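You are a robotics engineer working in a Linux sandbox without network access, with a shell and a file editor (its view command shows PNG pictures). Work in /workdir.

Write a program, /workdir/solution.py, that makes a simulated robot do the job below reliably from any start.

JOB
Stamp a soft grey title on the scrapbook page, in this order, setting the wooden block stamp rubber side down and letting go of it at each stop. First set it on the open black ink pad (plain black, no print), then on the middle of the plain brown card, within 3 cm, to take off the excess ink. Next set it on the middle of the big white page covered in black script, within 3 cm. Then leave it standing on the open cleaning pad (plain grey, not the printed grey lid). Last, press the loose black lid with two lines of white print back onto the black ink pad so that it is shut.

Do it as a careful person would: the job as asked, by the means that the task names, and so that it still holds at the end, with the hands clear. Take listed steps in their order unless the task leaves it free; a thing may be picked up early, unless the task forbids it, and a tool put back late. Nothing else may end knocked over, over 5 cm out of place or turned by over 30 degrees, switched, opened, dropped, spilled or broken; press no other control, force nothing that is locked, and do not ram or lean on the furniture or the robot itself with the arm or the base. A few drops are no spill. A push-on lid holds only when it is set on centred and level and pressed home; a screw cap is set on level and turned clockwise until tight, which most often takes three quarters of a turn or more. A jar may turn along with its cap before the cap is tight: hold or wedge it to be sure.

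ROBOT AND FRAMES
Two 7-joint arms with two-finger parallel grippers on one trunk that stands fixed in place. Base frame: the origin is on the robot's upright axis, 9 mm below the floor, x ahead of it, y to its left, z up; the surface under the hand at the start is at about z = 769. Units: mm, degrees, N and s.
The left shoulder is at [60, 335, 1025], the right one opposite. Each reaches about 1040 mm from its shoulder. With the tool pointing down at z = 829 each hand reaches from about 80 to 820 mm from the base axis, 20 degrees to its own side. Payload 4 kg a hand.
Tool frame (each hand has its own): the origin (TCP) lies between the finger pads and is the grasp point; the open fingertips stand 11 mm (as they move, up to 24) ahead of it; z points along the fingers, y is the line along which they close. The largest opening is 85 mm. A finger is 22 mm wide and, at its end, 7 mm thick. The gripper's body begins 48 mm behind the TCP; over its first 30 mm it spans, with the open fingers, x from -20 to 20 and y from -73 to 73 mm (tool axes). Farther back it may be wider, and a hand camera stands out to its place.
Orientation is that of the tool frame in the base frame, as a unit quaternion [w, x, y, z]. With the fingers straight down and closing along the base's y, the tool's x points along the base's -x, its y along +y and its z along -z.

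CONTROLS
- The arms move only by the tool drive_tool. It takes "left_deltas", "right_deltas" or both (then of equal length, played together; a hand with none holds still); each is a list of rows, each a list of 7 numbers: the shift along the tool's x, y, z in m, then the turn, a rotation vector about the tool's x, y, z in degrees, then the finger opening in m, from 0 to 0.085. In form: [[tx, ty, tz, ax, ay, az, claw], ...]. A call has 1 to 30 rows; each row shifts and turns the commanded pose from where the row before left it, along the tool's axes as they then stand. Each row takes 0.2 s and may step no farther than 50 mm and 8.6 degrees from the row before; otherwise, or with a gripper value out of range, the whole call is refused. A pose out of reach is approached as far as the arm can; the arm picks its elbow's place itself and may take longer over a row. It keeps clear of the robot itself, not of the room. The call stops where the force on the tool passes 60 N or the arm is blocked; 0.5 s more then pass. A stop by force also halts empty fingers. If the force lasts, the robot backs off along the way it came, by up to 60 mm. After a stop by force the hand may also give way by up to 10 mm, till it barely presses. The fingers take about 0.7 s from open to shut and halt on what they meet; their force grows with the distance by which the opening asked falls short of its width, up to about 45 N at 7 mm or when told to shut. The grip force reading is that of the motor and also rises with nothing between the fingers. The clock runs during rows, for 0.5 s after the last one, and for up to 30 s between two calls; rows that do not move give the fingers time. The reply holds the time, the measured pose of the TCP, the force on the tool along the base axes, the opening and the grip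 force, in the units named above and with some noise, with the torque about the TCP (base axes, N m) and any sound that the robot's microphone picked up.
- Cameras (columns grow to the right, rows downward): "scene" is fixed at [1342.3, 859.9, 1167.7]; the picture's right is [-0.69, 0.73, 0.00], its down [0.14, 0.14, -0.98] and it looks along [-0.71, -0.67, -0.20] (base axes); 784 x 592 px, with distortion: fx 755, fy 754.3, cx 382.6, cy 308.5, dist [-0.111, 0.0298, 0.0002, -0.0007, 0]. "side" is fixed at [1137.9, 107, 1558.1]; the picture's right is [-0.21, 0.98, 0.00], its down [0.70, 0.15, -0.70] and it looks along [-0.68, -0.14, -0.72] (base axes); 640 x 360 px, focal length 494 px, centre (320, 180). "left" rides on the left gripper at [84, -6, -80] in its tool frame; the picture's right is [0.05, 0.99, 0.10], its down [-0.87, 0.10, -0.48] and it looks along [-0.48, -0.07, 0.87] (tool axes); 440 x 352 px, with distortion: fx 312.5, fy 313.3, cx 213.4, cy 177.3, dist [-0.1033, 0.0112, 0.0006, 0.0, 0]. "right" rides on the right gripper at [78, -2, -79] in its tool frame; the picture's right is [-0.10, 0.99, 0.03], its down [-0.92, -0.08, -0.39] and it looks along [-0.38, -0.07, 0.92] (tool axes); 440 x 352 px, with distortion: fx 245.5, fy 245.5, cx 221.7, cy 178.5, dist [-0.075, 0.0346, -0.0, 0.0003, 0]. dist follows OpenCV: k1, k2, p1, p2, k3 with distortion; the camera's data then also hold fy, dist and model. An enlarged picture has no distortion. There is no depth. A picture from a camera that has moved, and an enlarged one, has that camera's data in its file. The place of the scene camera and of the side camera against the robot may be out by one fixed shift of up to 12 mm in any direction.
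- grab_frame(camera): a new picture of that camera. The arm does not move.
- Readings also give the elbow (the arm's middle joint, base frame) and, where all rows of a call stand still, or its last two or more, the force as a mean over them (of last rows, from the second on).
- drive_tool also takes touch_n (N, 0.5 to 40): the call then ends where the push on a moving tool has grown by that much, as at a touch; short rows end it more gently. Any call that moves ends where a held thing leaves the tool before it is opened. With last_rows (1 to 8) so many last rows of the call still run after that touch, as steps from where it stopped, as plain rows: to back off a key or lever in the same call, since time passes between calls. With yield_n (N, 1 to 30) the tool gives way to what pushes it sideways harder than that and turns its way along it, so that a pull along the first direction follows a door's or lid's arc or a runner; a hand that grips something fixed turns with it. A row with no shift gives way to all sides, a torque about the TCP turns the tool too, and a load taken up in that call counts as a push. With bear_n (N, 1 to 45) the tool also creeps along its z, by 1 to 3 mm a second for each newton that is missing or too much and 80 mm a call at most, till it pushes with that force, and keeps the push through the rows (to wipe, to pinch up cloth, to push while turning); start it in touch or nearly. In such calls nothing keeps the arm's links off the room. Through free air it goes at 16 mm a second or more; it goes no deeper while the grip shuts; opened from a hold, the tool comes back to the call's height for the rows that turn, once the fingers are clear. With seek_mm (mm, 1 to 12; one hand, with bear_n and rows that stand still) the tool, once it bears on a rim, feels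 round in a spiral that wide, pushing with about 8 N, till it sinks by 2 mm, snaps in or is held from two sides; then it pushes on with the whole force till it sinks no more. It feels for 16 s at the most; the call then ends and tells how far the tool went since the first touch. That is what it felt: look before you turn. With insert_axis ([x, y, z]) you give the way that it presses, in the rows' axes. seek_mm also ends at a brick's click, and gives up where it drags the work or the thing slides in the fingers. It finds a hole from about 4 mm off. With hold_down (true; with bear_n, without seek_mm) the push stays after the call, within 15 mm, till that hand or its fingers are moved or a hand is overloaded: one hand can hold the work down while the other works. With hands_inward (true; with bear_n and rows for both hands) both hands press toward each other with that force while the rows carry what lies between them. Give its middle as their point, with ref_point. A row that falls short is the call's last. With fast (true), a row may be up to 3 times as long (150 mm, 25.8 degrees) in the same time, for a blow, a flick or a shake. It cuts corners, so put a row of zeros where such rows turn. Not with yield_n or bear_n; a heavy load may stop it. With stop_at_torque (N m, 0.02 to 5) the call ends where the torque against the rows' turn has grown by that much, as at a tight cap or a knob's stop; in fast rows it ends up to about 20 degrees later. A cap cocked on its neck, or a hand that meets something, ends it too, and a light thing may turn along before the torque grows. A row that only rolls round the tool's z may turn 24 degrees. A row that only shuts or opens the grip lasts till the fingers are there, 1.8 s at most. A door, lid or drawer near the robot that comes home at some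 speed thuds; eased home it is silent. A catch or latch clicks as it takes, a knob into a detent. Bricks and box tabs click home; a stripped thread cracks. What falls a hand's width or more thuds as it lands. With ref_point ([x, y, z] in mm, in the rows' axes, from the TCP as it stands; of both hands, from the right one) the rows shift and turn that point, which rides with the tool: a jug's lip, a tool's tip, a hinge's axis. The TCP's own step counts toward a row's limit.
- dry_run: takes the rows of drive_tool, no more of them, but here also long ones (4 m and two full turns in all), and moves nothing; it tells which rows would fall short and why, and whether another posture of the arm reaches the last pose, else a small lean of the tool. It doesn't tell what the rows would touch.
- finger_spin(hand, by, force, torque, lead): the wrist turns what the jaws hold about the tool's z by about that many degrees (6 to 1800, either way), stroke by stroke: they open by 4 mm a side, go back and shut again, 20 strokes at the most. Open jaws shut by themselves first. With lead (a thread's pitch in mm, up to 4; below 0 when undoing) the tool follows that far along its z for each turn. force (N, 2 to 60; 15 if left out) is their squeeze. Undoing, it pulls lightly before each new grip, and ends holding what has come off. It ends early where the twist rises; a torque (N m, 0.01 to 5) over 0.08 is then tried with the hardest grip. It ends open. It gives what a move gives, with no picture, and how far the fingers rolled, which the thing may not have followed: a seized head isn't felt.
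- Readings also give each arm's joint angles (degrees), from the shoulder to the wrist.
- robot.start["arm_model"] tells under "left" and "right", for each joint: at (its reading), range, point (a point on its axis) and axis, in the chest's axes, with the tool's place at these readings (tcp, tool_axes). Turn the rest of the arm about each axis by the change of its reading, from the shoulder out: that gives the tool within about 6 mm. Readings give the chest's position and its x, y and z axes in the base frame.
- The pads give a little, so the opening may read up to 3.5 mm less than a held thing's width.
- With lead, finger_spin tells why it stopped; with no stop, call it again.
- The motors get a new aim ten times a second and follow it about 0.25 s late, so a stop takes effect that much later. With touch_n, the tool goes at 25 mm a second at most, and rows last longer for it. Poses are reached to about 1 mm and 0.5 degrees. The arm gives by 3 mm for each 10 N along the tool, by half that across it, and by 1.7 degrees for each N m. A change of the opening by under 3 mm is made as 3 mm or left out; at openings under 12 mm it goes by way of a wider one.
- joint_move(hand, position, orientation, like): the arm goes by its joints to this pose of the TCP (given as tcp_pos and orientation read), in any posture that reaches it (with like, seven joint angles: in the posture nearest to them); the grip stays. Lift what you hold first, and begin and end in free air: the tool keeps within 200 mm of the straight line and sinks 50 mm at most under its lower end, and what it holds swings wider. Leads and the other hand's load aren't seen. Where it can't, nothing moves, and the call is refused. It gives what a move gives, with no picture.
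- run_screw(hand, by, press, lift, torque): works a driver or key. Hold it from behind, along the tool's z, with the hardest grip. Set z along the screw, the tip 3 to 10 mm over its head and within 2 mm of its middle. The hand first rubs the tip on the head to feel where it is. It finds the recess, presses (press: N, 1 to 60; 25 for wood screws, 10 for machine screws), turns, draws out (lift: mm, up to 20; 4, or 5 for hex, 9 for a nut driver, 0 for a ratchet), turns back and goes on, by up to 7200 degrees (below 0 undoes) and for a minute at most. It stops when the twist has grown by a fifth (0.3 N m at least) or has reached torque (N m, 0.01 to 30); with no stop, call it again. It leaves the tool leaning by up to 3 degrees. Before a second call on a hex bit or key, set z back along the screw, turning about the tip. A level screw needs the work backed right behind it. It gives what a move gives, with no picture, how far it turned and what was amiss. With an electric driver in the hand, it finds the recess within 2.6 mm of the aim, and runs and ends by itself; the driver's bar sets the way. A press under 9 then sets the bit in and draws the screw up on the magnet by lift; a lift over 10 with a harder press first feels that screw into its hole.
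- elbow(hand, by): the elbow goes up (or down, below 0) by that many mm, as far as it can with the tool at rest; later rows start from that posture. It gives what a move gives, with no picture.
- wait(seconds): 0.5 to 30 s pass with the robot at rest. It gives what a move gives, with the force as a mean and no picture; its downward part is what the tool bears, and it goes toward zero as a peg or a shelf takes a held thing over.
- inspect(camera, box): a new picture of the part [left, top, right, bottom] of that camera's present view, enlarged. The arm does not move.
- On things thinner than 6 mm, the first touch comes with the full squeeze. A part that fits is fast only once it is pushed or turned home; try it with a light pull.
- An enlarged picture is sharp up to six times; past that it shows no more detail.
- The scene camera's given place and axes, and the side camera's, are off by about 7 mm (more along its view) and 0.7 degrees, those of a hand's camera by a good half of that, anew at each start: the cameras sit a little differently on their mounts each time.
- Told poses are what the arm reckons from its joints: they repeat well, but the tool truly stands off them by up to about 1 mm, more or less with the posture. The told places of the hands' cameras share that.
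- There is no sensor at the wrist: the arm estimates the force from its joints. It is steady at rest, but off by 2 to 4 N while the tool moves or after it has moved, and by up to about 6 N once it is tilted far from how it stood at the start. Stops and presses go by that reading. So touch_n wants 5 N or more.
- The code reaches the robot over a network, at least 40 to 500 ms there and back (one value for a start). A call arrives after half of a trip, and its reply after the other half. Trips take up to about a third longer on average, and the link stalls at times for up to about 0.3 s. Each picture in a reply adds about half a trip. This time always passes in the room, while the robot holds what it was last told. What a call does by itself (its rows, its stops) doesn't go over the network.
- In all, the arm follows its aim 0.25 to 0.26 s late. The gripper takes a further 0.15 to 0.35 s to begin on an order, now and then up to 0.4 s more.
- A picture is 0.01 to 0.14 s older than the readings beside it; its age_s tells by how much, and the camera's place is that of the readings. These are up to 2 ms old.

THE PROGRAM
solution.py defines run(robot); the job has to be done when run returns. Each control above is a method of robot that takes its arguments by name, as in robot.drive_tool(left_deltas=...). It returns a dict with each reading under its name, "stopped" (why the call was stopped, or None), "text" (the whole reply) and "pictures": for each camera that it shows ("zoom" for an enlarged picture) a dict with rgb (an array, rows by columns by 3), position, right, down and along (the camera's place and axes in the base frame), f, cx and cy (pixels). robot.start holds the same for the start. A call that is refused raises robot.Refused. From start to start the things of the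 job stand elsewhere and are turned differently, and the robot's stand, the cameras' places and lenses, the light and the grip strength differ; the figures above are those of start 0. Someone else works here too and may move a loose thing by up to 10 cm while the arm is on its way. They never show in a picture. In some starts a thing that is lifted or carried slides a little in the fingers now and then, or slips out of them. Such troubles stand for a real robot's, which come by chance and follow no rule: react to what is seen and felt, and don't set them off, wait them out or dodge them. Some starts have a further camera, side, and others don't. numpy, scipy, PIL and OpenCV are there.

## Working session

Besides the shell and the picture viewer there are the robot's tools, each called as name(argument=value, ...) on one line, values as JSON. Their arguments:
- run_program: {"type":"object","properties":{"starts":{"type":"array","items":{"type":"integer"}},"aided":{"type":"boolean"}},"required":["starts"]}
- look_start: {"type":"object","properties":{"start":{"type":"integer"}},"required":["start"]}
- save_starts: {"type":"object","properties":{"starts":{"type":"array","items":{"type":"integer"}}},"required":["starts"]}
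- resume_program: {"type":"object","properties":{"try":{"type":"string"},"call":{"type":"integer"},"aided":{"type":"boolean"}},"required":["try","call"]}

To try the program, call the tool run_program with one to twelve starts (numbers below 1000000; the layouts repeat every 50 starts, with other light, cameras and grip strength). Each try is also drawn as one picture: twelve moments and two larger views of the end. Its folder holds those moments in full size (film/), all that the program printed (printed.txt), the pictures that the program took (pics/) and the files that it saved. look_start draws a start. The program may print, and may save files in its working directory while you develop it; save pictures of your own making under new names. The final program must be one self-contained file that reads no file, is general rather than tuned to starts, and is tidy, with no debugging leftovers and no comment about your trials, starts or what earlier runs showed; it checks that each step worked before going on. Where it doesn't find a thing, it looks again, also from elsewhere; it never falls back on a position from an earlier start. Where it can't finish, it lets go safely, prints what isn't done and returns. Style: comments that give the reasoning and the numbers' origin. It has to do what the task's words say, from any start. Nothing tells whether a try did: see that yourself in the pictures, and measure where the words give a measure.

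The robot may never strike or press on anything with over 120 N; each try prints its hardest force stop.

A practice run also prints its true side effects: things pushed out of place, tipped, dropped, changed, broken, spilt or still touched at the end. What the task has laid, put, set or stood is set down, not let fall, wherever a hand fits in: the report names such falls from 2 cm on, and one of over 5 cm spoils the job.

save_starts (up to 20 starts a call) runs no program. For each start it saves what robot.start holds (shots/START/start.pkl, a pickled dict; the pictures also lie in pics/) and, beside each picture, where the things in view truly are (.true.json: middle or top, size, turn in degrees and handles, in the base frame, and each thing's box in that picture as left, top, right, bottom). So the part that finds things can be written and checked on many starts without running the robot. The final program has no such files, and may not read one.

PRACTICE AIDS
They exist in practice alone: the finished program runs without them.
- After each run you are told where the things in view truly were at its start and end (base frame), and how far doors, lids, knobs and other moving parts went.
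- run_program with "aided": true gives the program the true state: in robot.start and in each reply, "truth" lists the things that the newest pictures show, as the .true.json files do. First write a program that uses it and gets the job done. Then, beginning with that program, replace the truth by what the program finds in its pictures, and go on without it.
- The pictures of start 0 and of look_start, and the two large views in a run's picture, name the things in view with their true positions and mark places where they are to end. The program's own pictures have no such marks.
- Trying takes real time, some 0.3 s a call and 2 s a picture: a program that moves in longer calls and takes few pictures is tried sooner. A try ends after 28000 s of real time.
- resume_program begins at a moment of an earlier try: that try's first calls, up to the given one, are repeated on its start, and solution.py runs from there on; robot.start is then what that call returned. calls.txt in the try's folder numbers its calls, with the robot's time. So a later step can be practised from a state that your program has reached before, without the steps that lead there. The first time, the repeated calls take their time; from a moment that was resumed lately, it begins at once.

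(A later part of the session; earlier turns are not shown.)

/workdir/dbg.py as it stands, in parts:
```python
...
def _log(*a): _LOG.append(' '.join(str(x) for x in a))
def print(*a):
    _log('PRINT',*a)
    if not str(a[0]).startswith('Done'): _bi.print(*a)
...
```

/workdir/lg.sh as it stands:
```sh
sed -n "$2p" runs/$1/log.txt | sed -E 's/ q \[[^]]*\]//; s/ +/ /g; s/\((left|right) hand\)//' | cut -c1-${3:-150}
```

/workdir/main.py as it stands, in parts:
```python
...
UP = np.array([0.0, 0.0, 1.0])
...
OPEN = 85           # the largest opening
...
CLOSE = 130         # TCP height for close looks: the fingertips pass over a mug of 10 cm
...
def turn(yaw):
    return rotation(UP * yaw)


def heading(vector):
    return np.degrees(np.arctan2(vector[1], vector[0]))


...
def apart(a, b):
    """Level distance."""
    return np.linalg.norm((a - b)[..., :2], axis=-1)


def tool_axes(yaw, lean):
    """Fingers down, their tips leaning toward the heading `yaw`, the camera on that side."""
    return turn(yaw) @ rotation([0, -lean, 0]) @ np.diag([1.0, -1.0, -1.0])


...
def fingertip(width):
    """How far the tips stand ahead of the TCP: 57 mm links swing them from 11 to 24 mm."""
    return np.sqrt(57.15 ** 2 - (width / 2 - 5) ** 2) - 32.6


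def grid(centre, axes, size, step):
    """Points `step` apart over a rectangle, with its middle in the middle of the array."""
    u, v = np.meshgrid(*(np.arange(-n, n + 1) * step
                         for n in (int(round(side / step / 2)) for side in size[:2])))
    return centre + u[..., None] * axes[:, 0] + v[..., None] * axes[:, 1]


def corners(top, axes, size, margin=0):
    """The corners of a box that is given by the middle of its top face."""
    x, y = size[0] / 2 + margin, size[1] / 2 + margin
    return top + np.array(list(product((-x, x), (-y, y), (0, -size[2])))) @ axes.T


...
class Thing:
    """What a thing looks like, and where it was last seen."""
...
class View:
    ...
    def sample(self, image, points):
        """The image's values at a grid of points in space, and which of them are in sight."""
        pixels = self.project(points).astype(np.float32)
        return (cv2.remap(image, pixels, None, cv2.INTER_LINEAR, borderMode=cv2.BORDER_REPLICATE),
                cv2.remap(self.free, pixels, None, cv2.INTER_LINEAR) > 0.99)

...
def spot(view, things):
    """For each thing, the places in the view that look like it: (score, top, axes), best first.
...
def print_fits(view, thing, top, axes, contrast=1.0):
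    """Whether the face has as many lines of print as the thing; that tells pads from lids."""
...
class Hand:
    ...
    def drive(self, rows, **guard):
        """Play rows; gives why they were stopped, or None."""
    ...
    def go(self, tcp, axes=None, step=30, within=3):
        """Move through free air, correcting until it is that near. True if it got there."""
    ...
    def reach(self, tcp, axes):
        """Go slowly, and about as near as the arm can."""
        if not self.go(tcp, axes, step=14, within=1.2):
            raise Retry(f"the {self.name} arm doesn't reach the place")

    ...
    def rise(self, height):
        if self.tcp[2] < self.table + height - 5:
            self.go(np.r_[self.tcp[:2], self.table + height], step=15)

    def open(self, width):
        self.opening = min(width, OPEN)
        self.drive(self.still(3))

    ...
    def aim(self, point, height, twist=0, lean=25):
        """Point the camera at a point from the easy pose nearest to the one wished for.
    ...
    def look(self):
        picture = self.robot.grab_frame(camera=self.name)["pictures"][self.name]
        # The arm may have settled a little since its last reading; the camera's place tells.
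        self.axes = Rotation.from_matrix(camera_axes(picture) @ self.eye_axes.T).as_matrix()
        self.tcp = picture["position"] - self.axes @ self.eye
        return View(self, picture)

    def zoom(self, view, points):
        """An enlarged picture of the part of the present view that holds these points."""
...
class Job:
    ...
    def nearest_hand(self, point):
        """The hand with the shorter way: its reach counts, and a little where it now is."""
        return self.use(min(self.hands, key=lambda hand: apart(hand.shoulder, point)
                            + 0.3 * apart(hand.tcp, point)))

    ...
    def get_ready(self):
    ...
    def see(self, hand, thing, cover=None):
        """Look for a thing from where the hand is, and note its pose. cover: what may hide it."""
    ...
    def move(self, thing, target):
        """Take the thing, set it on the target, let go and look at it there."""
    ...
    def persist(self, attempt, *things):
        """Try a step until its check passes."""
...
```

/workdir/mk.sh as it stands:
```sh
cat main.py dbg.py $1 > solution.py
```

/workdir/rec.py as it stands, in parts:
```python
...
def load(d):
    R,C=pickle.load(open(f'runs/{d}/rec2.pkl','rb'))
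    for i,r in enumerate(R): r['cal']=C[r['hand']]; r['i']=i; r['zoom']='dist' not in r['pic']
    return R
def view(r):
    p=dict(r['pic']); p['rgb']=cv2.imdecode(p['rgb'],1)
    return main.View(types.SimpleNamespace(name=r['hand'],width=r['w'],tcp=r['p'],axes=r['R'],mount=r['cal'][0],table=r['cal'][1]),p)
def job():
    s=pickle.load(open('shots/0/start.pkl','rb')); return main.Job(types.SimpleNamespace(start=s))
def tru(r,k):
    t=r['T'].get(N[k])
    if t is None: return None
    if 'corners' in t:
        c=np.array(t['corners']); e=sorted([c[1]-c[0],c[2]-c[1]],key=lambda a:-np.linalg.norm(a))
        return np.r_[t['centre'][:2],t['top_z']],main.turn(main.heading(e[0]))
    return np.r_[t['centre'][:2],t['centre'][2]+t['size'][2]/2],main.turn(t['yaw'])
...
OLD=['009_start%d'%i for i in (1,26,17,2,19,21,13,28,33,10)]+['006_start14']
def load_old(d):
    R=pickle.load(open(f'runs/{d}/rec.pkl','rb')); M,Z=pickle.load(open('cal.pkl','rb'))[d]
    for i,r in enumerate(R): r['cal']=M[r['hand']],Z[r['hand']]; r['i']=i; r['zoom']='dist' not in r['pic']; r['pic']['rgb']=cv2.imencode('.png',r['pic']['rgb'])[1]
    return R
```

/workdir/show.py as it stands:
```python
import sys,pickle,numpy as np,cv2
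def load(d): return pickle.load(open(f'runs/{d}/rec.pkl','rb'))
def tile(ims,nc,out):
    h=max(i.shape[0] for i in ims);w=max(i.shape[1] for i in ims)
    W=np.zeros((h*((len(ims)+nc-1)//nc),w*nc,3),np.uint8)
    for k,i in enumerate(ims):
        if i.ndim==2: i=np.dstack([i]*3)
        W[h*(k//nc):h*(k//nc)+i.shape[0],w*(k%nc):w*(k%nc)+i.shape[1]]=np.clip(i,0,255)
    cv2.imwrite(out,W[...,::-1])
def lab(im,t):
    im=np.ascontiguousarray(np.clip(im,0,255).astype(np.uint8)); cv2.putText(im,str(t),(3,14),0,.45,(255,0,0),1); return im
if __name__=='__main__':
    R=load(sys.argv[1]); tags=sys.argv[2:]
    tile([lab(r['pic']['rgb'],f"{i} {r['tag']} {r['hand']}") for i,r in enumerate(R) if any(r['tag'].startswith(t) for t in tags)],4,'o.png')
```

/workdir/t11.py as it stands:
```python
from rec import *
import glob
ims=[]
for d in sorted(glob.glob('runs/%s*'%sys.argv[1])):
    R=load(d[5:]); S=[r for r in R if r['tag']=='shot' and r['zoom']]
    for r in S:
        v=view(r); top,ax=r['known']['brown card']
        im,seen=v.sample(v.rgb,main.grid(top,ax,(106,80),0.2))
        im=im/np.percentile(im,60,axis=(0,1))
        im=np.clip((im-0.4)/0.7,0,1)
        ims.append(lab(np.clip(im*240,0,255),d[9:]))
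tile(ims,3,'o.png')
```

View /workdir/o.png

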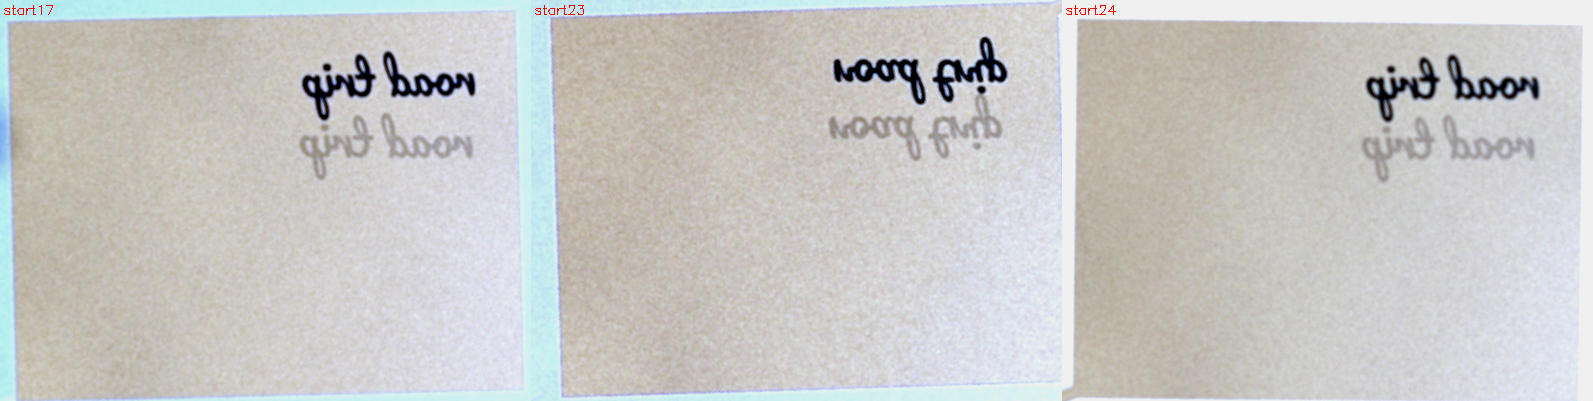

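```bash
cd /workdir
cat > x_ink.py <<'E'

def _touch(hand,thing,style):
    top, yaw = thing.top, heading(thing.top - hand.shoulder)
    axes = tool_axes(yaw, 4)
    tcp = top - axes @ [-9, 0, fingertip(0)]
    hand.opening = 0
    hand.go(np.r_[tcp[:2], hand.table + CLOSE], axes)
    over,depth,step,force=style
    hand.reach(tcp + UP * over, axes)
    row=lambda dz:np.r_[hand.axes.T@UP*dz/1000,0,0,0,0].tolist()
    rows=hand.rows(np.r_[hand.tcp[:2],tcp[2]-depth],hand.axes,step,False)+[row(5)]*3
    hand.drive(rows,**(dict(touch_n=force,last_rows=3) if force else {}))
STYLES=[(8,9,1,9),(8,4,3,6),(3,6,0.4,6),(8,3,3,0)]
def _run(s):
    s.card.least=0.2
    s.get_ready()
    c=s.card; see=s.see
    s.see=lambda h,t,**k: True if t.name=='slot' else see(h,t,**k)
    srch=s.search
    s.search=lambda th,*a: None if th.name=='slot' else srch(th,*a)
    for j,style in enumerate(STYLES):
        s.persist(s.try_stamp,s.stamp,s.pad)
        for k in range(3):
            t=Thing('slot',(40,20,1e-3),top=c.top+c.axes@[-39+13*(k+4*(j%2)),-18+36*(j//2),0],axes=c.axes@turn(90))
            def att(st,t):
                h=s.move(st,t); _touch(h,st,style); h.rise(CLOSE)
            _log('SLOT',j,k); s.persist(att,s.stamp,t)
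    s.persist(s.move,s.stamp,s.pad)
    h=s.nearest_hand(c.top); h.opening=OPEN; h.aim(c.top,CLOSE); _TAG[0]='shot'; h.zoom(h.look(),corners(c.top,c.axes,c.size))
Job.run=_run
E
sh mk.sh x_ink.py
```

```text
(no output)
```

run_program(starts=[17,24], aided=true)

```text
start 17: the program ran to its end; ended at 1132 s after 575 calls; force stops 0; side effects: none; picture: runs/025_start17/film.png
truly, at the start (base frame, mm): road trip stamp middle [440.0, -38.0, 772.0], turned -153.0 degrees; black ink pad middle [563.0, 14.0, 765.0], turned 64.0 degrees; kraft card middle [464.0, -462.0, 759.0], its own corners [[411.0, -427.0, 759.0], [416.0, -503.0, 759.0], [517.0, -496.0, 759.0], [512.0, -420.0, 759.0]], 100% lying open; script scrapbook page middle [531.0, -242.0, 759.0], its own corners [[376.0, -92.0, 759.0], [381.0, -397.0, 759.0], [686.0, -392.0, 759.0], [681.0, -88.0, 759.0]], 100% lying open; stamp cleaning pad middle [909.0, -98.0, 765.0], turned -172.0 degrees; embossing crank middle [570.0, 353.0, 882.0], turned to 0.0 degrees (shut 0.0, open 1440.0); glue stick cap middle [422.0, 327.0, 839.0], turned -136.0 degrees; glue stick middle [422.0, 327.0, 800.0], turned -136.0 degrees; pink dotted paper middle [561.0, 178.0, 760.0], its own corners [[476.0, 245.0, 760.0], [494.0, 94.0, 760.0], [645.0, 111.0, 760.0], [628.0, 263.0, 760.0]], 100% lying open; green sprig paper middle [567.0, 187.0, 760.0], its own corners [[488.0, 261.0, 760.0], [493.0, 108.0, 760.0], [645.0, 112.0, 760.0], [641.0, 265.0, 760.0]], 100% lying open; yellow check paper middle [573.0, 195.0, 759.0], its own corners [[501.0, 275.0, 759.0], [492.0, 123.0, 759.0], [644.0, 114.0, 759.0], [653.0, 266.0, 759.0]], 100% lying open; mint card middle [398.0, 158.0, 759.0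], its own corners [[345.0, 193.0, 759.0], [350.0, 117.0, 759.0], [451.0, 123.0, 759.0], [446.0, 199.0, 759.0]], 100% lying open; ink dauber middle [346.0, 322.0, 787.0], turned -89.0 degrees; paper burnisher middle [393.0, 54.0, 762.0], turned 33.0 degrees; embossing folder's lid middle [462.0, 456.0, 797.0], turned to -0.0 degrees (shut 0.0, open 110.0); blank gift tag middle [671.0, 326.0, 759.0], its own corners [[700.0, 348.0, 759.0], [631.0, 348.0, 759.0], [631.0, 303.0, 759.0], [700.0, 303.0, 759.0]], 100% lying open
truly, at the end (base frame, mm): road trip stamp middle [564.0, 15.0, 784.0], turned -127.0 degrees; black ink pad middle [564.0, 14.0, 765.0], turned 64.0 degrees; kraft card middle [463.0, -462.0, 759.0], its own corners [[410.0, -426.0, 759.0], [414.0, -502.0, 759.0], [516.0, -497.0, 759.0], [512.0, -421.0, 759.0]], 100% lying open; script scrapbook page middle [531.0, -242.0, 759.0], its own corners [[376.0, -92.0, 759.0], [381.0, -397.0, 759.0], [686.0, -392.0, 759.0], [681.0, -88.0, 759.0]], 100% lying open; stamp cleaning pad middle [909.0, -98.0, 765.0], turned -172.0 degrees; yellow honeycomb tag middle [449.0, -611.0, 773.0], its own corners [[446.0, -594.0, 772.0], [439.0, -627.0, 774.0], [456.0, -629.0, 774.0], [456.0, -594.0, 772.0]], 100% lying open; cream paper strip middle [505.0, -606.0, 772.0], its own corners [[429.0, -595.0, 772.0], [428.0, -612.0, 772.0], [581.0, -617.0, 772.0], [581.0, -600.0, 772.0]], 100% lying open; floral die cut middle [422.0, -620.0, 774.0], its own corners [[416.0, -598.0, 774.0], [410.0, -639.0, 773.0], [429.0, -642.0, 774.0], [435.0, -600.0, 774.0]], 100% lying open; narrow paper strip middle [412.0, -617.0, 772.0], its own corners [[363.0, -604.0, 771.0], [362.0, -613.0, 771.0], [461.0, -629.0, 773.0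], [462.0, -621.0, 773.0]], 100% lying open; orange paper strip middle [445.0, -638.0, 774.0], its own corners [[398.0, -630.0, 775.0], [398.0, -641.0, 774.0], [492.0, -647.0, 773.0], [493.0, -636.0, 774.0]], 100% lying open; black paper pennant middle [416.0, -638.0, 774.0], its own corners [[420.0, -624.0, 774.0], [408.0, -640.0, 774.0], [422.0, -644.0, 774.0], [420.0, -624.0, 774.0]], 100% lying open; coffee mug middle [621.0, -543.0, 806.0], turned -93.0 degrees; black paper pennant middle [399.0, -634.0, 773.0], its own corners [[404.0, -621.0, 773.0], [391.0, -636.0, 773.0], [404.0, -641.0, 773.0], [404.0, -621.0, 773.0]], 100% lying open; sage flowered scrap middle [376.0, -629.0, 771.0], its own corners [[359.0, -612.0, 770.0], [357.0, -644.0, 770.0], [393.0, -647.0, 772.0], [395.0, -615.0, 772.0]], 100% lying open; mini album middle [498.0, -652.0, 766.0], turned -90.0 degrees; gear lever photo middle [507.0, -656.0, 776.0], its own corners [[430.0, -605.0, 779.0], [430.0, -707.0, 774.0], [583.0, -707.0, 774.0], [583.0, -606.0, 779.0]], 100% lying open
truly, parts that move: embossing crank turns from 0 (shut) to 1440 (open) degrees: 0 at the start, 0 to 0 on the way, 0 at the end; embossing folder's lid turns from 0 (shut) to 110 (open) degrees: -0 at the start, -0 to -0 on the way, -0 at the end; embossing folder slides from 0 (shut) to 200 (open) mm: 0 at the start, 0 to 0 on the way, 0 at the end; paper pad's cover turns from 0 (shut) to 180 (open) degrees: -0 at the start, -0 to -0 on the way, -0 at the end; punch lever turns from 0 (shut) to 12 (open) degrees: -0 at the start, -0 to -0 on the way, -0 at the end; album cover turns from 0 (shut) to 180 (open) degrees: -0 at the start, -0 to -0 on the way, -0 at the end

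start 24: the program ran to its end; ended at 1069 s after 571 calls; force stops 0; side effects: none; picture: runs/025_start24/film.png
truly, at the start (base frame, mm): road trip stamp middle [595.0, 26.0, 782.0], turned -101.0 degrees; black ink pad middle [588.0, -62.0, 775.0], turned 89.0 degrees; kraft card middle [513.0, -481.0, 770.0], its own corners [[461.0, -444.0, 770.0], [463.0, -521.0, 770.0], [565.0, -518.0, 770.0], [562.0, -442.0, 770.0]], 100% lying open; script scrapbook page middle [587.0, -264.0, 770.0], its own corners [[438.0, -109.0, 770.0], [432.0, -414.0, 770.0], [737.0, -420.0, 770.0], [743.0, -115.0, 770.0]], 100% lying open; stamp cleaning pad middle [887.0, 2.0, 775.0], turned -150.0 degrees; glue stick cap middle [477.0, 324.0, 849.0], turned -65.0 degrees; embossing crank middle [663.0, 345.0, 892.0], turned to 0.0 degrees (shut 0.0, open 1440.0); glue stick middle [477.0, 324.0, 810.0], turned -65.0 degrees; ink dauber middle [422.0, 306.0, 797.0], turned -91.0 degrees; mint card middle [468.0, 140.0, 770.0], its own corners [[416.0, 177.0, 770.0], [418.0, 101.0, 770.0], [520.0, 104.0, 770.0], [517.0, 180.0, 770.0]], 100% lying open; pink dotted paper middle [631.0, 155.0, 770.0], its own corners [[549.0, 225.0, 770.0], [561.0, 73.0, 770.0], [713.0, 85.0, 770.0], [701.0, 237.0, 770.0]], 100% lying open; green sprig paper middle [637.0, 163.0, 770.0], its own corners [[562.0, 240.0, 770.0], [561.0, 87.0, 770.0], [713.0, 86.0, 770.0], [714.0, 239.0, 770.0]], 100% lying open; yellow check paper middle [643.0, 171.0, 770.0], its own corners [[575.0, 254.0, 770.0], [560.0, 102.0, 770.0], [712.0, 88.0, 770.0], [726.0, 240.0, 770.0]], 100% lying open; paper burnisher middle [458.0, 14.0, 772.0], turned -6.0 degrees; embossing folder's lid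 middle [559.0, 453.0, 807.0], turned to -0.0 degrees (shut 0.0, open 110.0); embossing folder middle [562.0, 453.0, 802.0], slid to 0.0 (shut 0.0, open 200.0)
truly, at the end (base frame, mm): road trip stamp middle [588.0, -62.0, 794.0], turned 89.0 degrees; black ink pad middle [588.0, -62.0, 775.0], turned 89.0 degrees; kraft card middle [518.0, -480.0, 770.0], its own corners [[465.0, -444.0, 770.0], [469.0, -520.0, 770.0], [571.0, -515.0, 770.0], [567.0, -439.0, 770.0]], 100% lying open; script scrapbook page middle [587.0, -264.0, 770.0], its own corners [[438.0, -109.0, 770.0], [432.0, -414.0, 770.0], [737.0, -420.0, 770.0], [743.0, -115.0, 770.0]], 100% lying open; stamp cleaning pad middle [887.0, 2.0, 775.0], turned -150.0 degrees; yellow honeycomb tag middle [493.0, -630.0, 782.0], its own corners [[491.0, -612.0, 782.0], [483.0, -646.0, 783.0], [499.0, -648.0, 783.0], [500.0, -614.0, 782.0]], 100% lying open; narrow paper strip middle [455.0, -635.0, 781.0], its own corners [[407.0, -621.0, 780.0], [406.0, -629.0, 780.0], [504.0, -649.0, 782.0], [505.0, -641.0, 782.0]], 100% lying open; floral die cut middle [466.0, -638.0, 783.0], its own corners [[460.0, -616.0, 783.0], [453.0, -657.0, 783.0], [472.0, -660.0, 783.0], [478.0, -619.0, 783.0]], 100% lying open; cream paper strip middle [548.0, -627.0, 782.0], its own corners [[473.0, -614.0, 782.0], [472.0, -630.0, 782.0], [624.0, -640.0, 782.0], [625.0, -624.0, 782.0]], 100% lying open; black paper pennant middle [442.0, -651.0, 782.0], its own corners [[447.0, -638.0, 783.0], [434.0, -653.0, 782.0], [447.0, -658.0, 783.0], [447.0, -638.0, 783.0]], 100% lying open; long white offcut middle [332.0, -573.0, 768.0], its own corners [[324.0, -494.0, 768.0], [330.0, -652.0, 768.0], [339.0, -652.0, 768.0], [333.0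, -494.0, 768.0]], 100% lying open; black paper pennant middle [459.0, -656.0, 783.0], its own corners [[463.0, -642.0, 783.0], [450.0, -658.0, 783.0], [464.0, -662.0, 783.0], [463.0, -642.0, 783.0]], 100% lying open; sage flowered scrap middle [419.0, -646.0, 780.0], its own corners [[403.0, -628.0, 779.0], [400.0, -660.0, 780.0], [435.0, -664.0, 781.0], [439.0, -632.0, 781.0]], 100% lying open; orange paper strip middle [488.0, -657.0, 783.0], its own corners [[441.0, -648.0, 784.0], [440.0, -659.0, 784.0], [535.0, -667.0, 783.0], [536.0, -656.0, 783.0]], 100% lying open; white square card middle [472.0, -676.0, 782.0], its own corners [[439.0, -634.0, 782.0], [429.0, -710.0, 781.0], [505.0, -719.0, 782.0], [514.0, -643.0, 782.0]], 100% lying open; mini album middle [540.0, -672.0, 775.0], turned -92.0 degrees
truly, parts that move: embossing crank turns from 0 (shut) to 1440 (open) degrees: 0 at the start, 0 to 0 on the way, 0 at the end; embossing folder's lid turns from 0 (shut) to 110 (open) degrees: -0 at the start, -0 to -0 on the way, -0 at the end; embossing folder slides from 0 (shut) to 200 (open) mm: 0 at the start, 0 to 0 on the way, 0 at the end; paper pad's cover turns from 0 (shut) to 180 (open) degrees: -0 at the start, -0 to -0 on the way, -0 at the end; album cover turns from 0 (shut) to 180 (open) degrees: -0 at the start, -0 to -0 on the way, -0 at the end
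```

```bash
cd /workdir && sed -i 's/(106,80),0.2)/(106,80),0.14)/; s/tile(ims,3/tile(ims,2/' t11.py && python3 t11.py 025; grep -h "last_rows" runs/025_start24/log.txt | sed -E 's/ q \[[^]]*\]//' | cut -c1-150
```

```text
    135 275.1 d right 21 [481.4, -501.2, 834.7] -21 4 F [-0.8, 0.9, -0.6] w 0.0 ['touch_n', 'last_rows']  {'a touch in row 15; it went on from row 19'
    163 329.2 d right 21 [495.6, -503.0, 834.5] -21 4 F [-0.6, 1.7, -1.0] w 0.0 ['touch_n', 'last_rows']  {'a touch in row 16; it went on from row 19'
    191 382.8 d right 20 [508.6, -501.3, 834.5] -20 4 F [-0.2, 0.2, -0.8] w 0.0 ['touch_n', 'last_rows']  {'a touch in row 15; it went on from row 18'
    251 491.6 d right 7 [532.9, -501.8, 831.6] -19 4 F [0.0, 1.0, -1.6] w 0.0 ['touch_n', 'last_rows']  
    279 543.8 d right 8 [547.4, -499.0, 830.5] -18 4 F [-1.3, 1.7, -1.7] w 0.0 ['touch_n', 'last_rows']  {'a touch in row 6; it went on from row 7': '
    307 595.4 d right 8 [561.2, -499.7, 831.8] -18 4 F [-1.3, 1.3, -0.9] w 0.0 ['touch_n', 'last_rows']  
    367 707.7 d right 28 [480.5, -467.0, 835.1] -17 4 F [0.7, 0.9, -2.0] w 0.0 ['touch_n', 'last_rows']  {'a touch in row 18; it went on from row 26':
    395 762.0 d right 27 [495.4, -464.8, 834.4] -17 4 F [0.2, 0.5, -1.9] w 0.0 ['touch_n', 'last_rows']  {'a touch in row 17; it went on from row 25':
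    423 815.5 d right 25 [507.4, -465.5, 834.9] -16 4 F [-1.0, 0.5, -1.6] w 0.0 ['touch_n', 'last_rows']  {'a touch in row 18; it went on from row 23'
```

View /workdir/o.png

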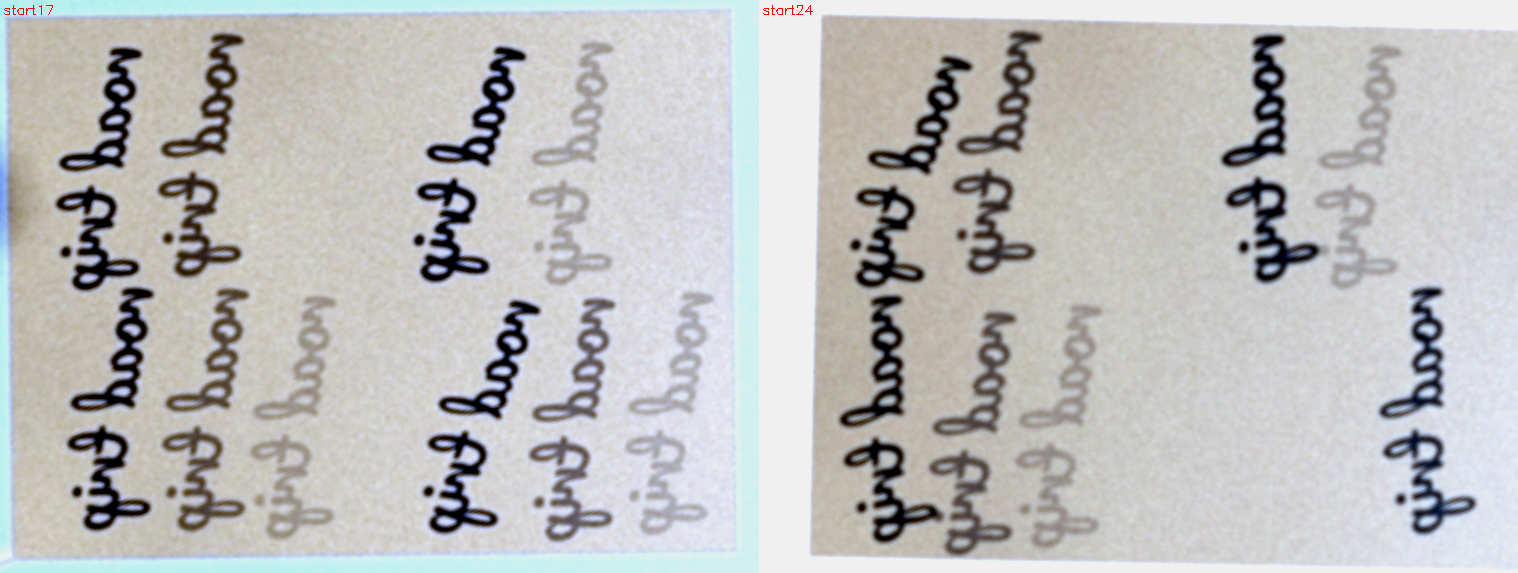

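```bash
cd /workdir
cat > t12.py <<'E'
import re,glob,ast,numpy as np
from collections import defaultdict
T=defaultdict(list);F=defaultdict(list)
for f in sorted(glob.glob('runs/0[12]*/log.txt')):
    if int(f[5:8])<16 or int(f[5:8])==20: continue
    sp=None
    for l in open(f):
        if l.startswith('SPOT '): sp=ast.literal_eval(l[l.index('['):].replace('np.float32','').replace('np.float64',''))[0]
        m=re.match(r'SEE (.*) (True|False) (#\d+) \[([^]]*)\].*ERR \[([^]]*)\]',l)
        if m and sp is not None:
            p=np.fromstring(m[4],sep=' ')-np.fromstring(m[5],sep=' ')
            t=[s for s,q in sp if np.hypot(*(p[:2]-q))<12]; fa=[s for s,q in sp if np.hypot(*(p[:2]-q))>=12]
            T[m[1]].append((max(t,default=0),f[5:16],m[3])); F[m[1]].append((max(fa,default=0),f[5:16],m[3]))
        if l.startswith('SEE'): sp=None
for k in T:
    by=defaultdict(list)
    for s,d,_ in T[k]: by[d[9:].strip('/')].append(s)
    print(k,{d:(min(v),max(v)) for d,v in by.items()}); print('   false',sorted(F[k])[::-1][:5])
E
python3 t12.py; grep -m1 "a touch" runs/025_start24/log.txt | cut -c150-400; grep -m2 -i touch runs/025_start24/calls.txt | cut -c1-200
```

```text
n row 15; it went on from row 19': ''}Traceback (most recent call last):
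  File "/workdir/t12.py", line 12, in <module>
    t=[s for s,q in sp if np.hypot(*(p[:2]-q))<12]; fa=[s for s,q in sp if np.hypot(*(p[:2]-q))>=12]
             ^^^
TypeError: cannot unpack non-iterable float object
```

```bash
cd /workdir && sed -i "s/if m and sp is not None:/if m and sp is not None and isinstance(sp,list):/" t12.py && python3 t12.py;  grep -m1 "a touch" runs/025_start24/log.txt; head -c 600 runs/025_start24/calls.txt
```

```text
    135 275.1 d right 21 [481.4, -501.2, 834.7] -21 4 F [-0.8, 0.9, -0.6] w 0.0 q [-33  34 -15 106  14  38 -11] ['touch_n', 'last_rows']  {'a touch in row 15; it went on from row 19': ''}
1 6.7 s drive_tool
2 9.1 s drive_tool
3 15.9 s drive_tool
4 18.4 s drive_tool
5 20.2 s drive_tool
6 20.5 s grab_frame
7 24.1 s drive_tool
8 24.4 s grab_frame
9 27.6 s drive_tool
10 27.9 s grab_frame
11 31.5 s drive_tool
12 31.9 s grab_frame
13 35.0 s drive_tool
14 36.9 s drive_tool
15 37.2 s grab_frame
16 40.8 s drive_tool
17 41.1 s grab_frame
18 44.4 s drive_tool
19 44.7 s grab_frame
20 48.3 s drive_tool
21 48.6 s grab_frame
22 52.2 s drive_tool
23 58.2 s drive_tool
24 58.6 s grab_frame
25 62.4 s drive_tool
26 62.7 s grab_frame
27 65.7 s drive_tool
28 66.0 s grab_frame
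29 70.4 s drive_tool
30Traceback (most recent call last):
  File "/workdir/t12.py", line 8, in <module>
    if l.startswith('SPOT '): sp=ast.literal_eval(l[l.index('['):].replace('np.float32','').replace('np.float64',''))[0]
                                 ~~~~~~~~~~~~~~~~~~~~~~~~~~~~~~~~~~~~~~~~~~~~~~~~~~~~~~~~~~~~~~~~~~~~~~~~~~~~~~~~~~~~^^^
IndexError: list index out of range
```

```bash
cd /workdir && sed -i "s/if l.startswith('SPOT '):/if l.startswith('SPOT ') and '[[' in l:/" t12.py && python3 t12.py
```

```text
brown card {'10': (0.3, 0.61), '28': (0.35, 0.56), '26': (0.43, 0.57), '3': (0.4, 0.58), '4': (0.49, 0.52), '20': (0.49, 0.61), '31': (0.37, 0.54), '5': (0.33, 0.55), '6': (0.59, 0.63), '7': (0.37, 0.41), '8': (0.31, 0.61), '15': (0.43, 0.53), '16': (0.51, 0.51), '18': (0.47, 0.52), '14': (0.43, 0.46), '22': (0, 0.49), '17': (0, 0.44), '23': (0.35, 0.44), '24': (0.44, 0.55)}
   false [(0.17, '022_start14', '#59'), (0.16, '022_start14', '#113'), (0, '025_start24', '#27'), (0, '025_start17', '#27'), (0, '024_start24', '#27')]
cleaning pad {'10': (0.49, 0.52), '28': (0.46, 0.62), '26': (0.55, 0.57), '3': (0.36, 0.51), '4': (0.39, 0.61), '20': (0.4, 0.53), '31': (0.43, 0.5), '5': (0.49, 0.53), '6': (0.57, 0.63), '7': (0.35, 0.53), '8': (0.54, 0.59), '15': (0.5, 0.6), '16': (0.44, 0.44), '18': (0.61, 0.67), '14': (0.49, 0.52), '22': (0.55, 0.63), '17': (0.45, 0.56), '23': (0.53, 0.65), '24': (0.54, 0.6)}
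   false [(0.41, '021_start18', '#29'), (0.41, '021_start18', '#144'), (0.35, '023_start10', '#75'), (0.35, '023_start10', '#29'), (0.35, '017_start10', '#29')]
black lid {'10': (0.8, 0.8), '28': (0.75, 0.75), '26': (0.71, 0.71), '3': (0.73, 0.73), '4': (0.51, 0.51), '20': (0.78, 0.78), '31': (0.75, 0.75), '5': (0.71, 0.71), '6': (0.8, 0.8), '7': (0.68, 0.68), '8': (0.75, 0.75), '15': (0.63, 0.63), '16': (0.8, 0.8), '18': (0.71, 0.71), '14': (0.75, 0.75), '22': (0.81, 0.81), '17': (0.76, 0.77), '23': (0.72, 0.73), '24': (0.75, 0.76)}
   false [(0.8, '023_start23', '#32'), (0.79, '024_start23', '#32'), (0.79, '021_start18', '#32'), (0.78, '019_start7/', '#32'), (0.78, '019_start20', '#31')]
ink pad {'10': (0.66, 0.79), '28': (0.69, 0.79), '26': (0.68, 0.79), '3': (0.71, 0.78), '4': (0.75, 0.79), '20': (0.76, 0.8), '31': (0.55, 0.78), '5': (0.7, 0.79), '6': (0.72, 0.78), '7': (0.72, 0.81), '8': (0.67, 0.75), '15': (0.67, 0.78), '16': (0.71, 0.82), '18': (0.76, 0.82), '14': (0.62, 0.77), '22': (0.65, 0.81), '17': (0.79, 0.82), '23': (0.7, 0.82), '24': (0.71, 0.81)}
   false [(0.33, '022_start14', '#33'), (0.29, '019_start20', '#33'), (0.26, '018_start28', '#34'), (0.26, '017_start28', '#34'), (0.25, '022_start14', '#47')]
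stamp {'10': (0.33, 0.34), '28': (0.41, 0.42), '26': (0.25, 0.25), '3': (0.34, 0.34), '4': (0.42, 0.42), '20': (0.33, 0.33), '31': (0.39, 0.39), '5': (0.28, 0.28), '6': (0.31, 0.31), '7': (0.35, 0.35), '8': (0.33, 0.33), '15': (0.33, 0.33), '16': (0.35, 0.35), '18': (0.29, 0.29), '14': (0.47, 0.47), '22': (0.4, 0.4), '17': (0.44, 0.44), '23': (0.45, 0.46), '24': (0.28, 0.32)}
   false [(0, '025_start24', '#36'), (0, '025_start17', '#35'), (0, '024_start24', '#36'), (0, '024_start23', '#36'), (0, '024_start17', '#35')]
```

```bash
cd /workdir && cat t4.py; ls runs | tr '\n' ' '; nproc
```

```text
from rec import *
from main import *
import glob,main
from multiprocessing import Pool
def f(d):
    R=load_old(d) if d in OLD else load(d); S=[r for r in R if r['tag']=='survey'][:8]; T={}
    for r in R[:40][::-1]: T.update(r['T'])
    J=job(); J.note_leads([view(r) for r in S]); o=[]
    for t in J.blocks:
        q=tru({'T':T},t.name); o.append(next((i for i,p in enumerate(J.leads[t]) if q and apart(p,q[0])<20),'X'))
    return d,o
if __name__=='__main__':
    print(*Pool(4).map(f,OLD+[x.split('/')[1] for x in sorted(glob.glob('runs/016*/rec2.pkl'))]),sep='\n')
    R=load('016_start28')
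    for i in (39,41):
        v=view(R[i]); top=np.array([545,-45,778.]); c,_=v.sample(v.colours(),grid(top,turn(-45),(30,36),2)); print((c@TONE.T).mean(1).T.round(1))
003_start0 004_start0 005_start0 006_start1 006_start14 006_start17 006_start26 007_start14 008_start14 009_start1 009_start10 009_start13 009_start17 009_start19 009_start2 009_start21 009_start26 009_start28 009_start33 010_start13 011_start1 012_start1 013_start1 014_start1 015_start1 016_start13 016_start14 016_start28 016_start33 017_start10 017_start28 018_start26 018_start28 018_start3 018_start4 018_start5 019_start20 019_start31 019_start5 019_start6 019_start7 019_start8 020_start11 020_start12 020_start9 021_start15 021_start16 021_start18 022_start14 022_start22 023_start10 023_start17 023_start23 023_start24 024_start17 024_start23 024_start24 025_start17 025_start24 2
```

```bash
cd /workdir && cat > t13.py <<'E'
from rec import *
from main import *
import glob,main,os
from multiprocessing import Pool
def f(d):
    cv2.setNumThreads(1)
    R=load_old(d) if d in OLD else load(d); S=[r for r in R if r['tag']=='survey'][:8]; T={}
    for r in R[:40][::-1]: T.update(r['T'])
    J=job(); o=[]
    for r in S:
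        v=view(r)
        for t,found in spot(v,J.blocks).items():
            q=tru({'T':T},t.name)
            for s,top,ax in found:
                im=v.sample(v.rgb-8,grid(top,ax,(130,100),0.8))[0]
                o.append((t.name,d,bool(q and apart(top,q[0])<25),s,print_fits(v,t,top,ax,0.4),im))
    return o
if __name__=='__main__':
    D={d.split('start')[1]:d for d in OLD+[x.split('/')[1] for x in sorted(glob.glob('runs/0*/rec2.pkl')) if x[5:8] not in('017','018','020') or x[5:15] in ('018_start3','018_start4')]}
    O=sum(Pool(2).map(f,D.values()),[]); ims=[]
    for k in ('brown card','cleaning pad','stamp'):
        print(k,'true',sorted(round(max([o[3] for o in O if o[0]==k and o[1]==d and o[2]],default=0),2) for d in D.values()))
        for o in sorted([o for o in O if o[0]==k and not o[2]],key=lambda o:-o[3])[:20]: ims.append(lab(o[5],f"{o[1][9:]} {o[3]:.2f} {o[4]}"))
    tile(ims,10,'o.png')
E
time python3 t13.py
```

```text
brown card true [0.41, 0.41, 0.43, 0.43, 0.47, 0.48, 0.49, 0.5, 0.52, 0.52, 0.52, 0.53, 0.53, 0.53, 0.53, 0.54, 0.56, 0.57, 0.58, 0.58, 0.58, 0.59, 0.59, 0.59, 0.62]
cleaning pad true [0.37, 0.42, 0.47, 0.48, 0.49, 0.5, 0.5, 0.51, 0.52, 0.52, 0.53, 0.53, 0.54, 0.54, 0.57, 0.58, 0.59, 0.59, 0.6, 0.6, 0.61, 0.62, 0.62, 0.62, 0.63]
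stamp true [0.31, 0.33, 0.33, 0.34, 0.35, 0.37, 0.38, 0.38, 0.38, 0.38, 0.39, 0.4, 0.4, 0.41, 0.41, 0.41, 0.42, 0.42, 0.43, 0.43, 0.43, 0.43, 0.44, 0.45, 0.5]
real	0m59.386s
user	1m51.345s
sys	0m2.643s
```

View /workdir/o.png

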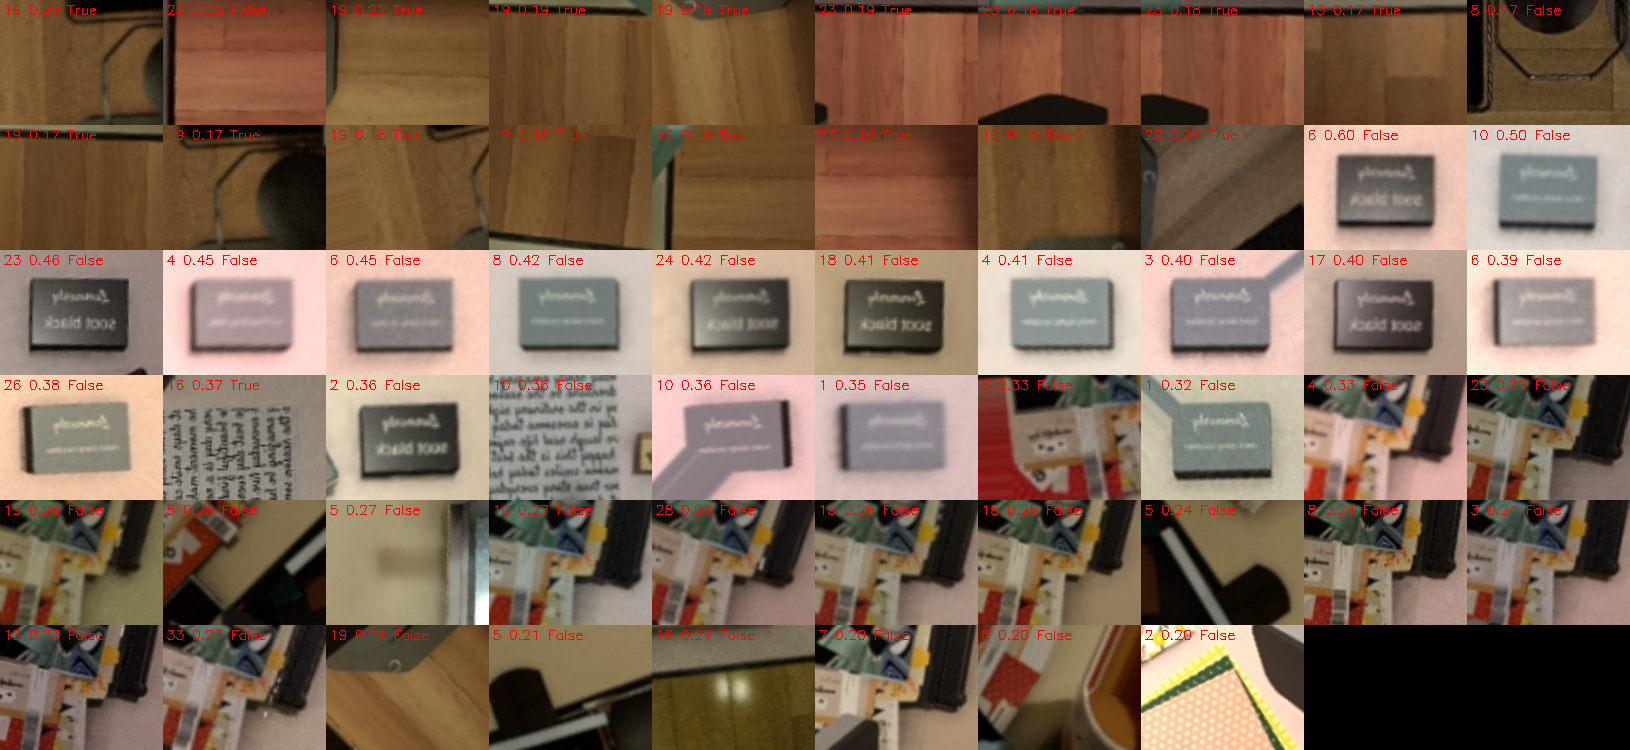

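```bash
cd /workdir && sh lg.sh 024_start23 68,92 150; grep -c "MOVED black ink pad \[" runs/0[12]*/log.txt | grep -v ":0"
```

```text
 84 160.8 d right 12 [525.0, -29.2, 801.7] 29 19 F [1.7, 1.8, 1.4] w 40.5 ['touch_n'] 
 85 162.5 d right 3 [525.1, -29.3, 801.9] 29 19 F [1.7, 1.8, 1.5] w 32.5 
 86 165.2 d right 8 [525.5, -29.4, 805.0] 29 19 F [0.1, 1.6, 0.7] w 24.0 ['touch_n'] 
 MOVED road trip stamp [530.0, -27.0, 782.0] 29.0 -> [530.0, -27.0, 785.0] 30.0 0
 87 166.3 d right 2 [525.3, -29.3, 804.8] 29 19 F [0.1, 1.6, 0.9] w 24.0 
 88 167.8 d right 4 [525.4, -29.4, 823.8] 29 19 F [1.4, -0.8, 0.1] w 24.0 
 MOVED road trip stamp [530.0, -27.0, 785.0] 30.0 -> [530.0, -27.0, 804.0] 30.0 0
 89 170.5 d right 10 [679.5, -62.1, 824.4] 62 19 F [2.7, 1.6, 0.7] w 24.0 
 MOVED road trip stamp [530.0, -27.0, 804.0] 30.0 -> [682.0, -57.0, 790.0] 62.0 2
SPOT #39 [[(0.8, [711.0, -0.0])]]
OUTLINE #40 [ 1.12 -0.66 0. ] 2.15
SEE ink pad True #40 [712.52 0.56 781.3 ] ((62.1), (12.0), (0.0)) ERR [ 0.52 -0.44 0.3 ] yaw 0.1 tilt 0.0/0
SEARCH #41 0.63
REFINE #42 0.90
SEAT_IN_HAND #42 [-1.12 0.02 21.71] d [-3.99 -0.24 13.76] [-0.16 -2.29 -0.1 ] ERR [0.16 0.19 0.55] yaw 0.1 tilt 2.4/2
 94 174.1 d right 7 [710.0, -5.7, 839.7] 62 21 F [1.0, 0.0, -0.8] w 24.0 
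 MOVED road trip stamp [682.0, -57.0, 790.0] 62.0 -> [713.0, 0.0, 806.0] 62.0 1
 MOVED black ink pad [712.0, 1.0, 775.0] -118.0 -> [718.0, 11.0, 775.0] -118.0 0
SEARCH #43 0.76
REFINE #44 0.90
SEAT_IN_HAND #44 [-1.14 0.03 21.67] d [-0.01 0.01 -0.04] [0.5 0.2 0.24] ERR [-0.21 0.34 0.23] yaw 0.1 tilt 0.7/1
 97 176.1 d right 3 [709.4, -5.3, 833.0] 62 21 F [1.8, 0.2, 1.8] w 24.0 
 MOVED road trip stamp [713.0, 0.0, 806.0] 62.0 -> [713.0, 1.0, 799.0] 62.0 1
 98 177.3 d right 3 [709.5, -5.5, 829.7] 62 21 F [1.3, 0.3, 0.7] w 24.0 ['touch_n'] 
 MOVED road trip stamp [713.0, 1.0, 799.0] 62.0 -> [713.0, 1.0, 796.0] 62.0 1
runs/010_start13/log.txt:11
runs/012_start1/log.txt:5
runs/015_start1/log.txt:21
runs/016_start13/log.txt:1
runs/016_start14/log.txt:2
runs/016_start33/log.txt:1
runs/017_start10/log.txt:2
runs/018_start26/log.txt:1
runs/018_start28/log.txt:2
runs/018_start3/log.txt:1
runs/019_start20/log.txt:1
runs/019_start31/log.txt:1
runs/019_start5/log.txt:2
runs/019_start8/log.txt:2
runs/020_start11/log.txt:1
runs/020_start12/log.txt:1
runs/020_start9/log.txt:1
runs/021_start15/log.txt:2
runs/021_start18/log.txt:2
runs/023_start10/log.txt:1
runs/023_start17/log.txt:1
runs/023_start23/log.txt:2
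runs/023_start24/log.txt:1
runs/024_start23/log.txt:1
```

```bash
cd /workdir && python3 - <<'E'
import re,glob,numpy as np
for f in sorted(glob.glob('runs/0[12]*/log.txt')):
    if int(f[5:8])<16: continue
    L=open(f).read().split('\n')
    for i,l in enumerate(L):
        m=re.match(r'SEAT_IN_HAND.* d \[([^]]*)\] \[([^]]*)\]',l)
        if m and (np.linalg.norm(np.fromstring(m[1],sep=' '))>3 or np.linalg.norm(np.fromstring(m[2],sep=' '))>4): print(f[5:16],i,m[1],'|',m[2])
        if 'slipped' in l: print(f[5:16],i,l[22:32],'slipped',[re.sub(r'\.0','',x[6:110]) for x in L[i-2:i] if 'MOVED' in x])
E
```

```text
016_start13 130 -4.01 -0.01  6.47 | -0.06  5.62  0.05
016_start14 179  2.79  0.29 -2.43 | -0.14  0.27  1.66
016_start28 80 ad: it sli slipped ['MOVED road trip stamp [547, -39, 799] -18 -> [545, -45, 766] -45 90']
016_start33 161  1.28  0.09 -3.   | 0.41 0.31 0.33
016_start33 205  card: it  slipped ['MOVED road trip stamp [703, 38, 801] -56 -> [625, -200, 771] -63 0']
016_start33 241  0.82 -0.42 -3.95 | -0.42  0.68  0.2 
017_start10 226 slipped ou slipped ['MOVED road trip stamp [577, -234, 801] -34 -> [583, -224, 775] -30 90']
017_start28 421  stamp: it slipped ['MOVED road trip stamp [647, -452, 794] -56 -> [645, -256, 767] -31 90']
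018_start28 83 -1.24  1.23  4.67 | -0.84  0.84  0.  
019_start20 78  stamp: it slipped ['MOVED road trip stamp [571, -115, 795] 112 -> [649, -17, 773] -179 0']
019_start20 287 -2.37 -0.3   4.58 |  0.11 -2.01  0.18
019_start31 121  stamp: it slipped ['MOVED road trip stamp [486, -263, 788] -125 -> [466, -366, 767] -130 0']
020_start11 389  black lid slipped []
020_start12 324 -16.96  -0.04   6.78 | -0.16  1.42 -0.19
020_start12 430  black lid slipped []
020_start12 470 -2.98  0.03 -1.11 | 0.   0.04 0.02
020_start9/ 392  black lid slipped []
021_start15 89  stamp: it slipped []
021_start15 516  stamp: it slipped []
021_start16 89  stamp: it slipped []
021_start18 115  stamp: it slipped []
021_start18 510  stamp: it slipped []
022_start22 452  stamp: it slipped ['MOVED road trip stamp [530, -262, 803] -87 -> [485, -427, 782] -64 0']
022_start22 606 -1.33  0.34  2.71 | 0.26 0.15 0.06
023_start10 181 -2.41  0.58  4.38 | -0.33  1.71  0.45
023_start10 237 -1.51 -0.21  3.03 | -0.65  1.85  0.14
023_start23 177  stamp: it slipped ['MOVED road trip stamp [573, -490, 805] 14 -> [576, -416, 782] 10 0']
023_start23 317 -2.21  0.67  5.34 |  0.26 -3.52 -0.01
024_start23 81 -3.99 -0.24 13.76 | -0.16 -2.29 -0.1 
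024_start23 123  stamp: it slipped ['MOVED road trip stamp [713, 1, 805] 61 -> [646, -116, 782] 55 1']
024_start23 150  stamp: it slipped ['MOVED road trip stamp [647, -116, 805] 54 -> [614, -177, 782] 47 0']
024_start23 296  stamp: it slipped ['MOVED road trip stamp [550, -493, 804] 3 -> [515, -487, 782] 2 1']
024_start23 369 -1.97  0.09 10.53 | 0.31 0.57 0.18
024_start23 403 -3.36  0.11 13.78 | -0.02 -1.24  0.17
```

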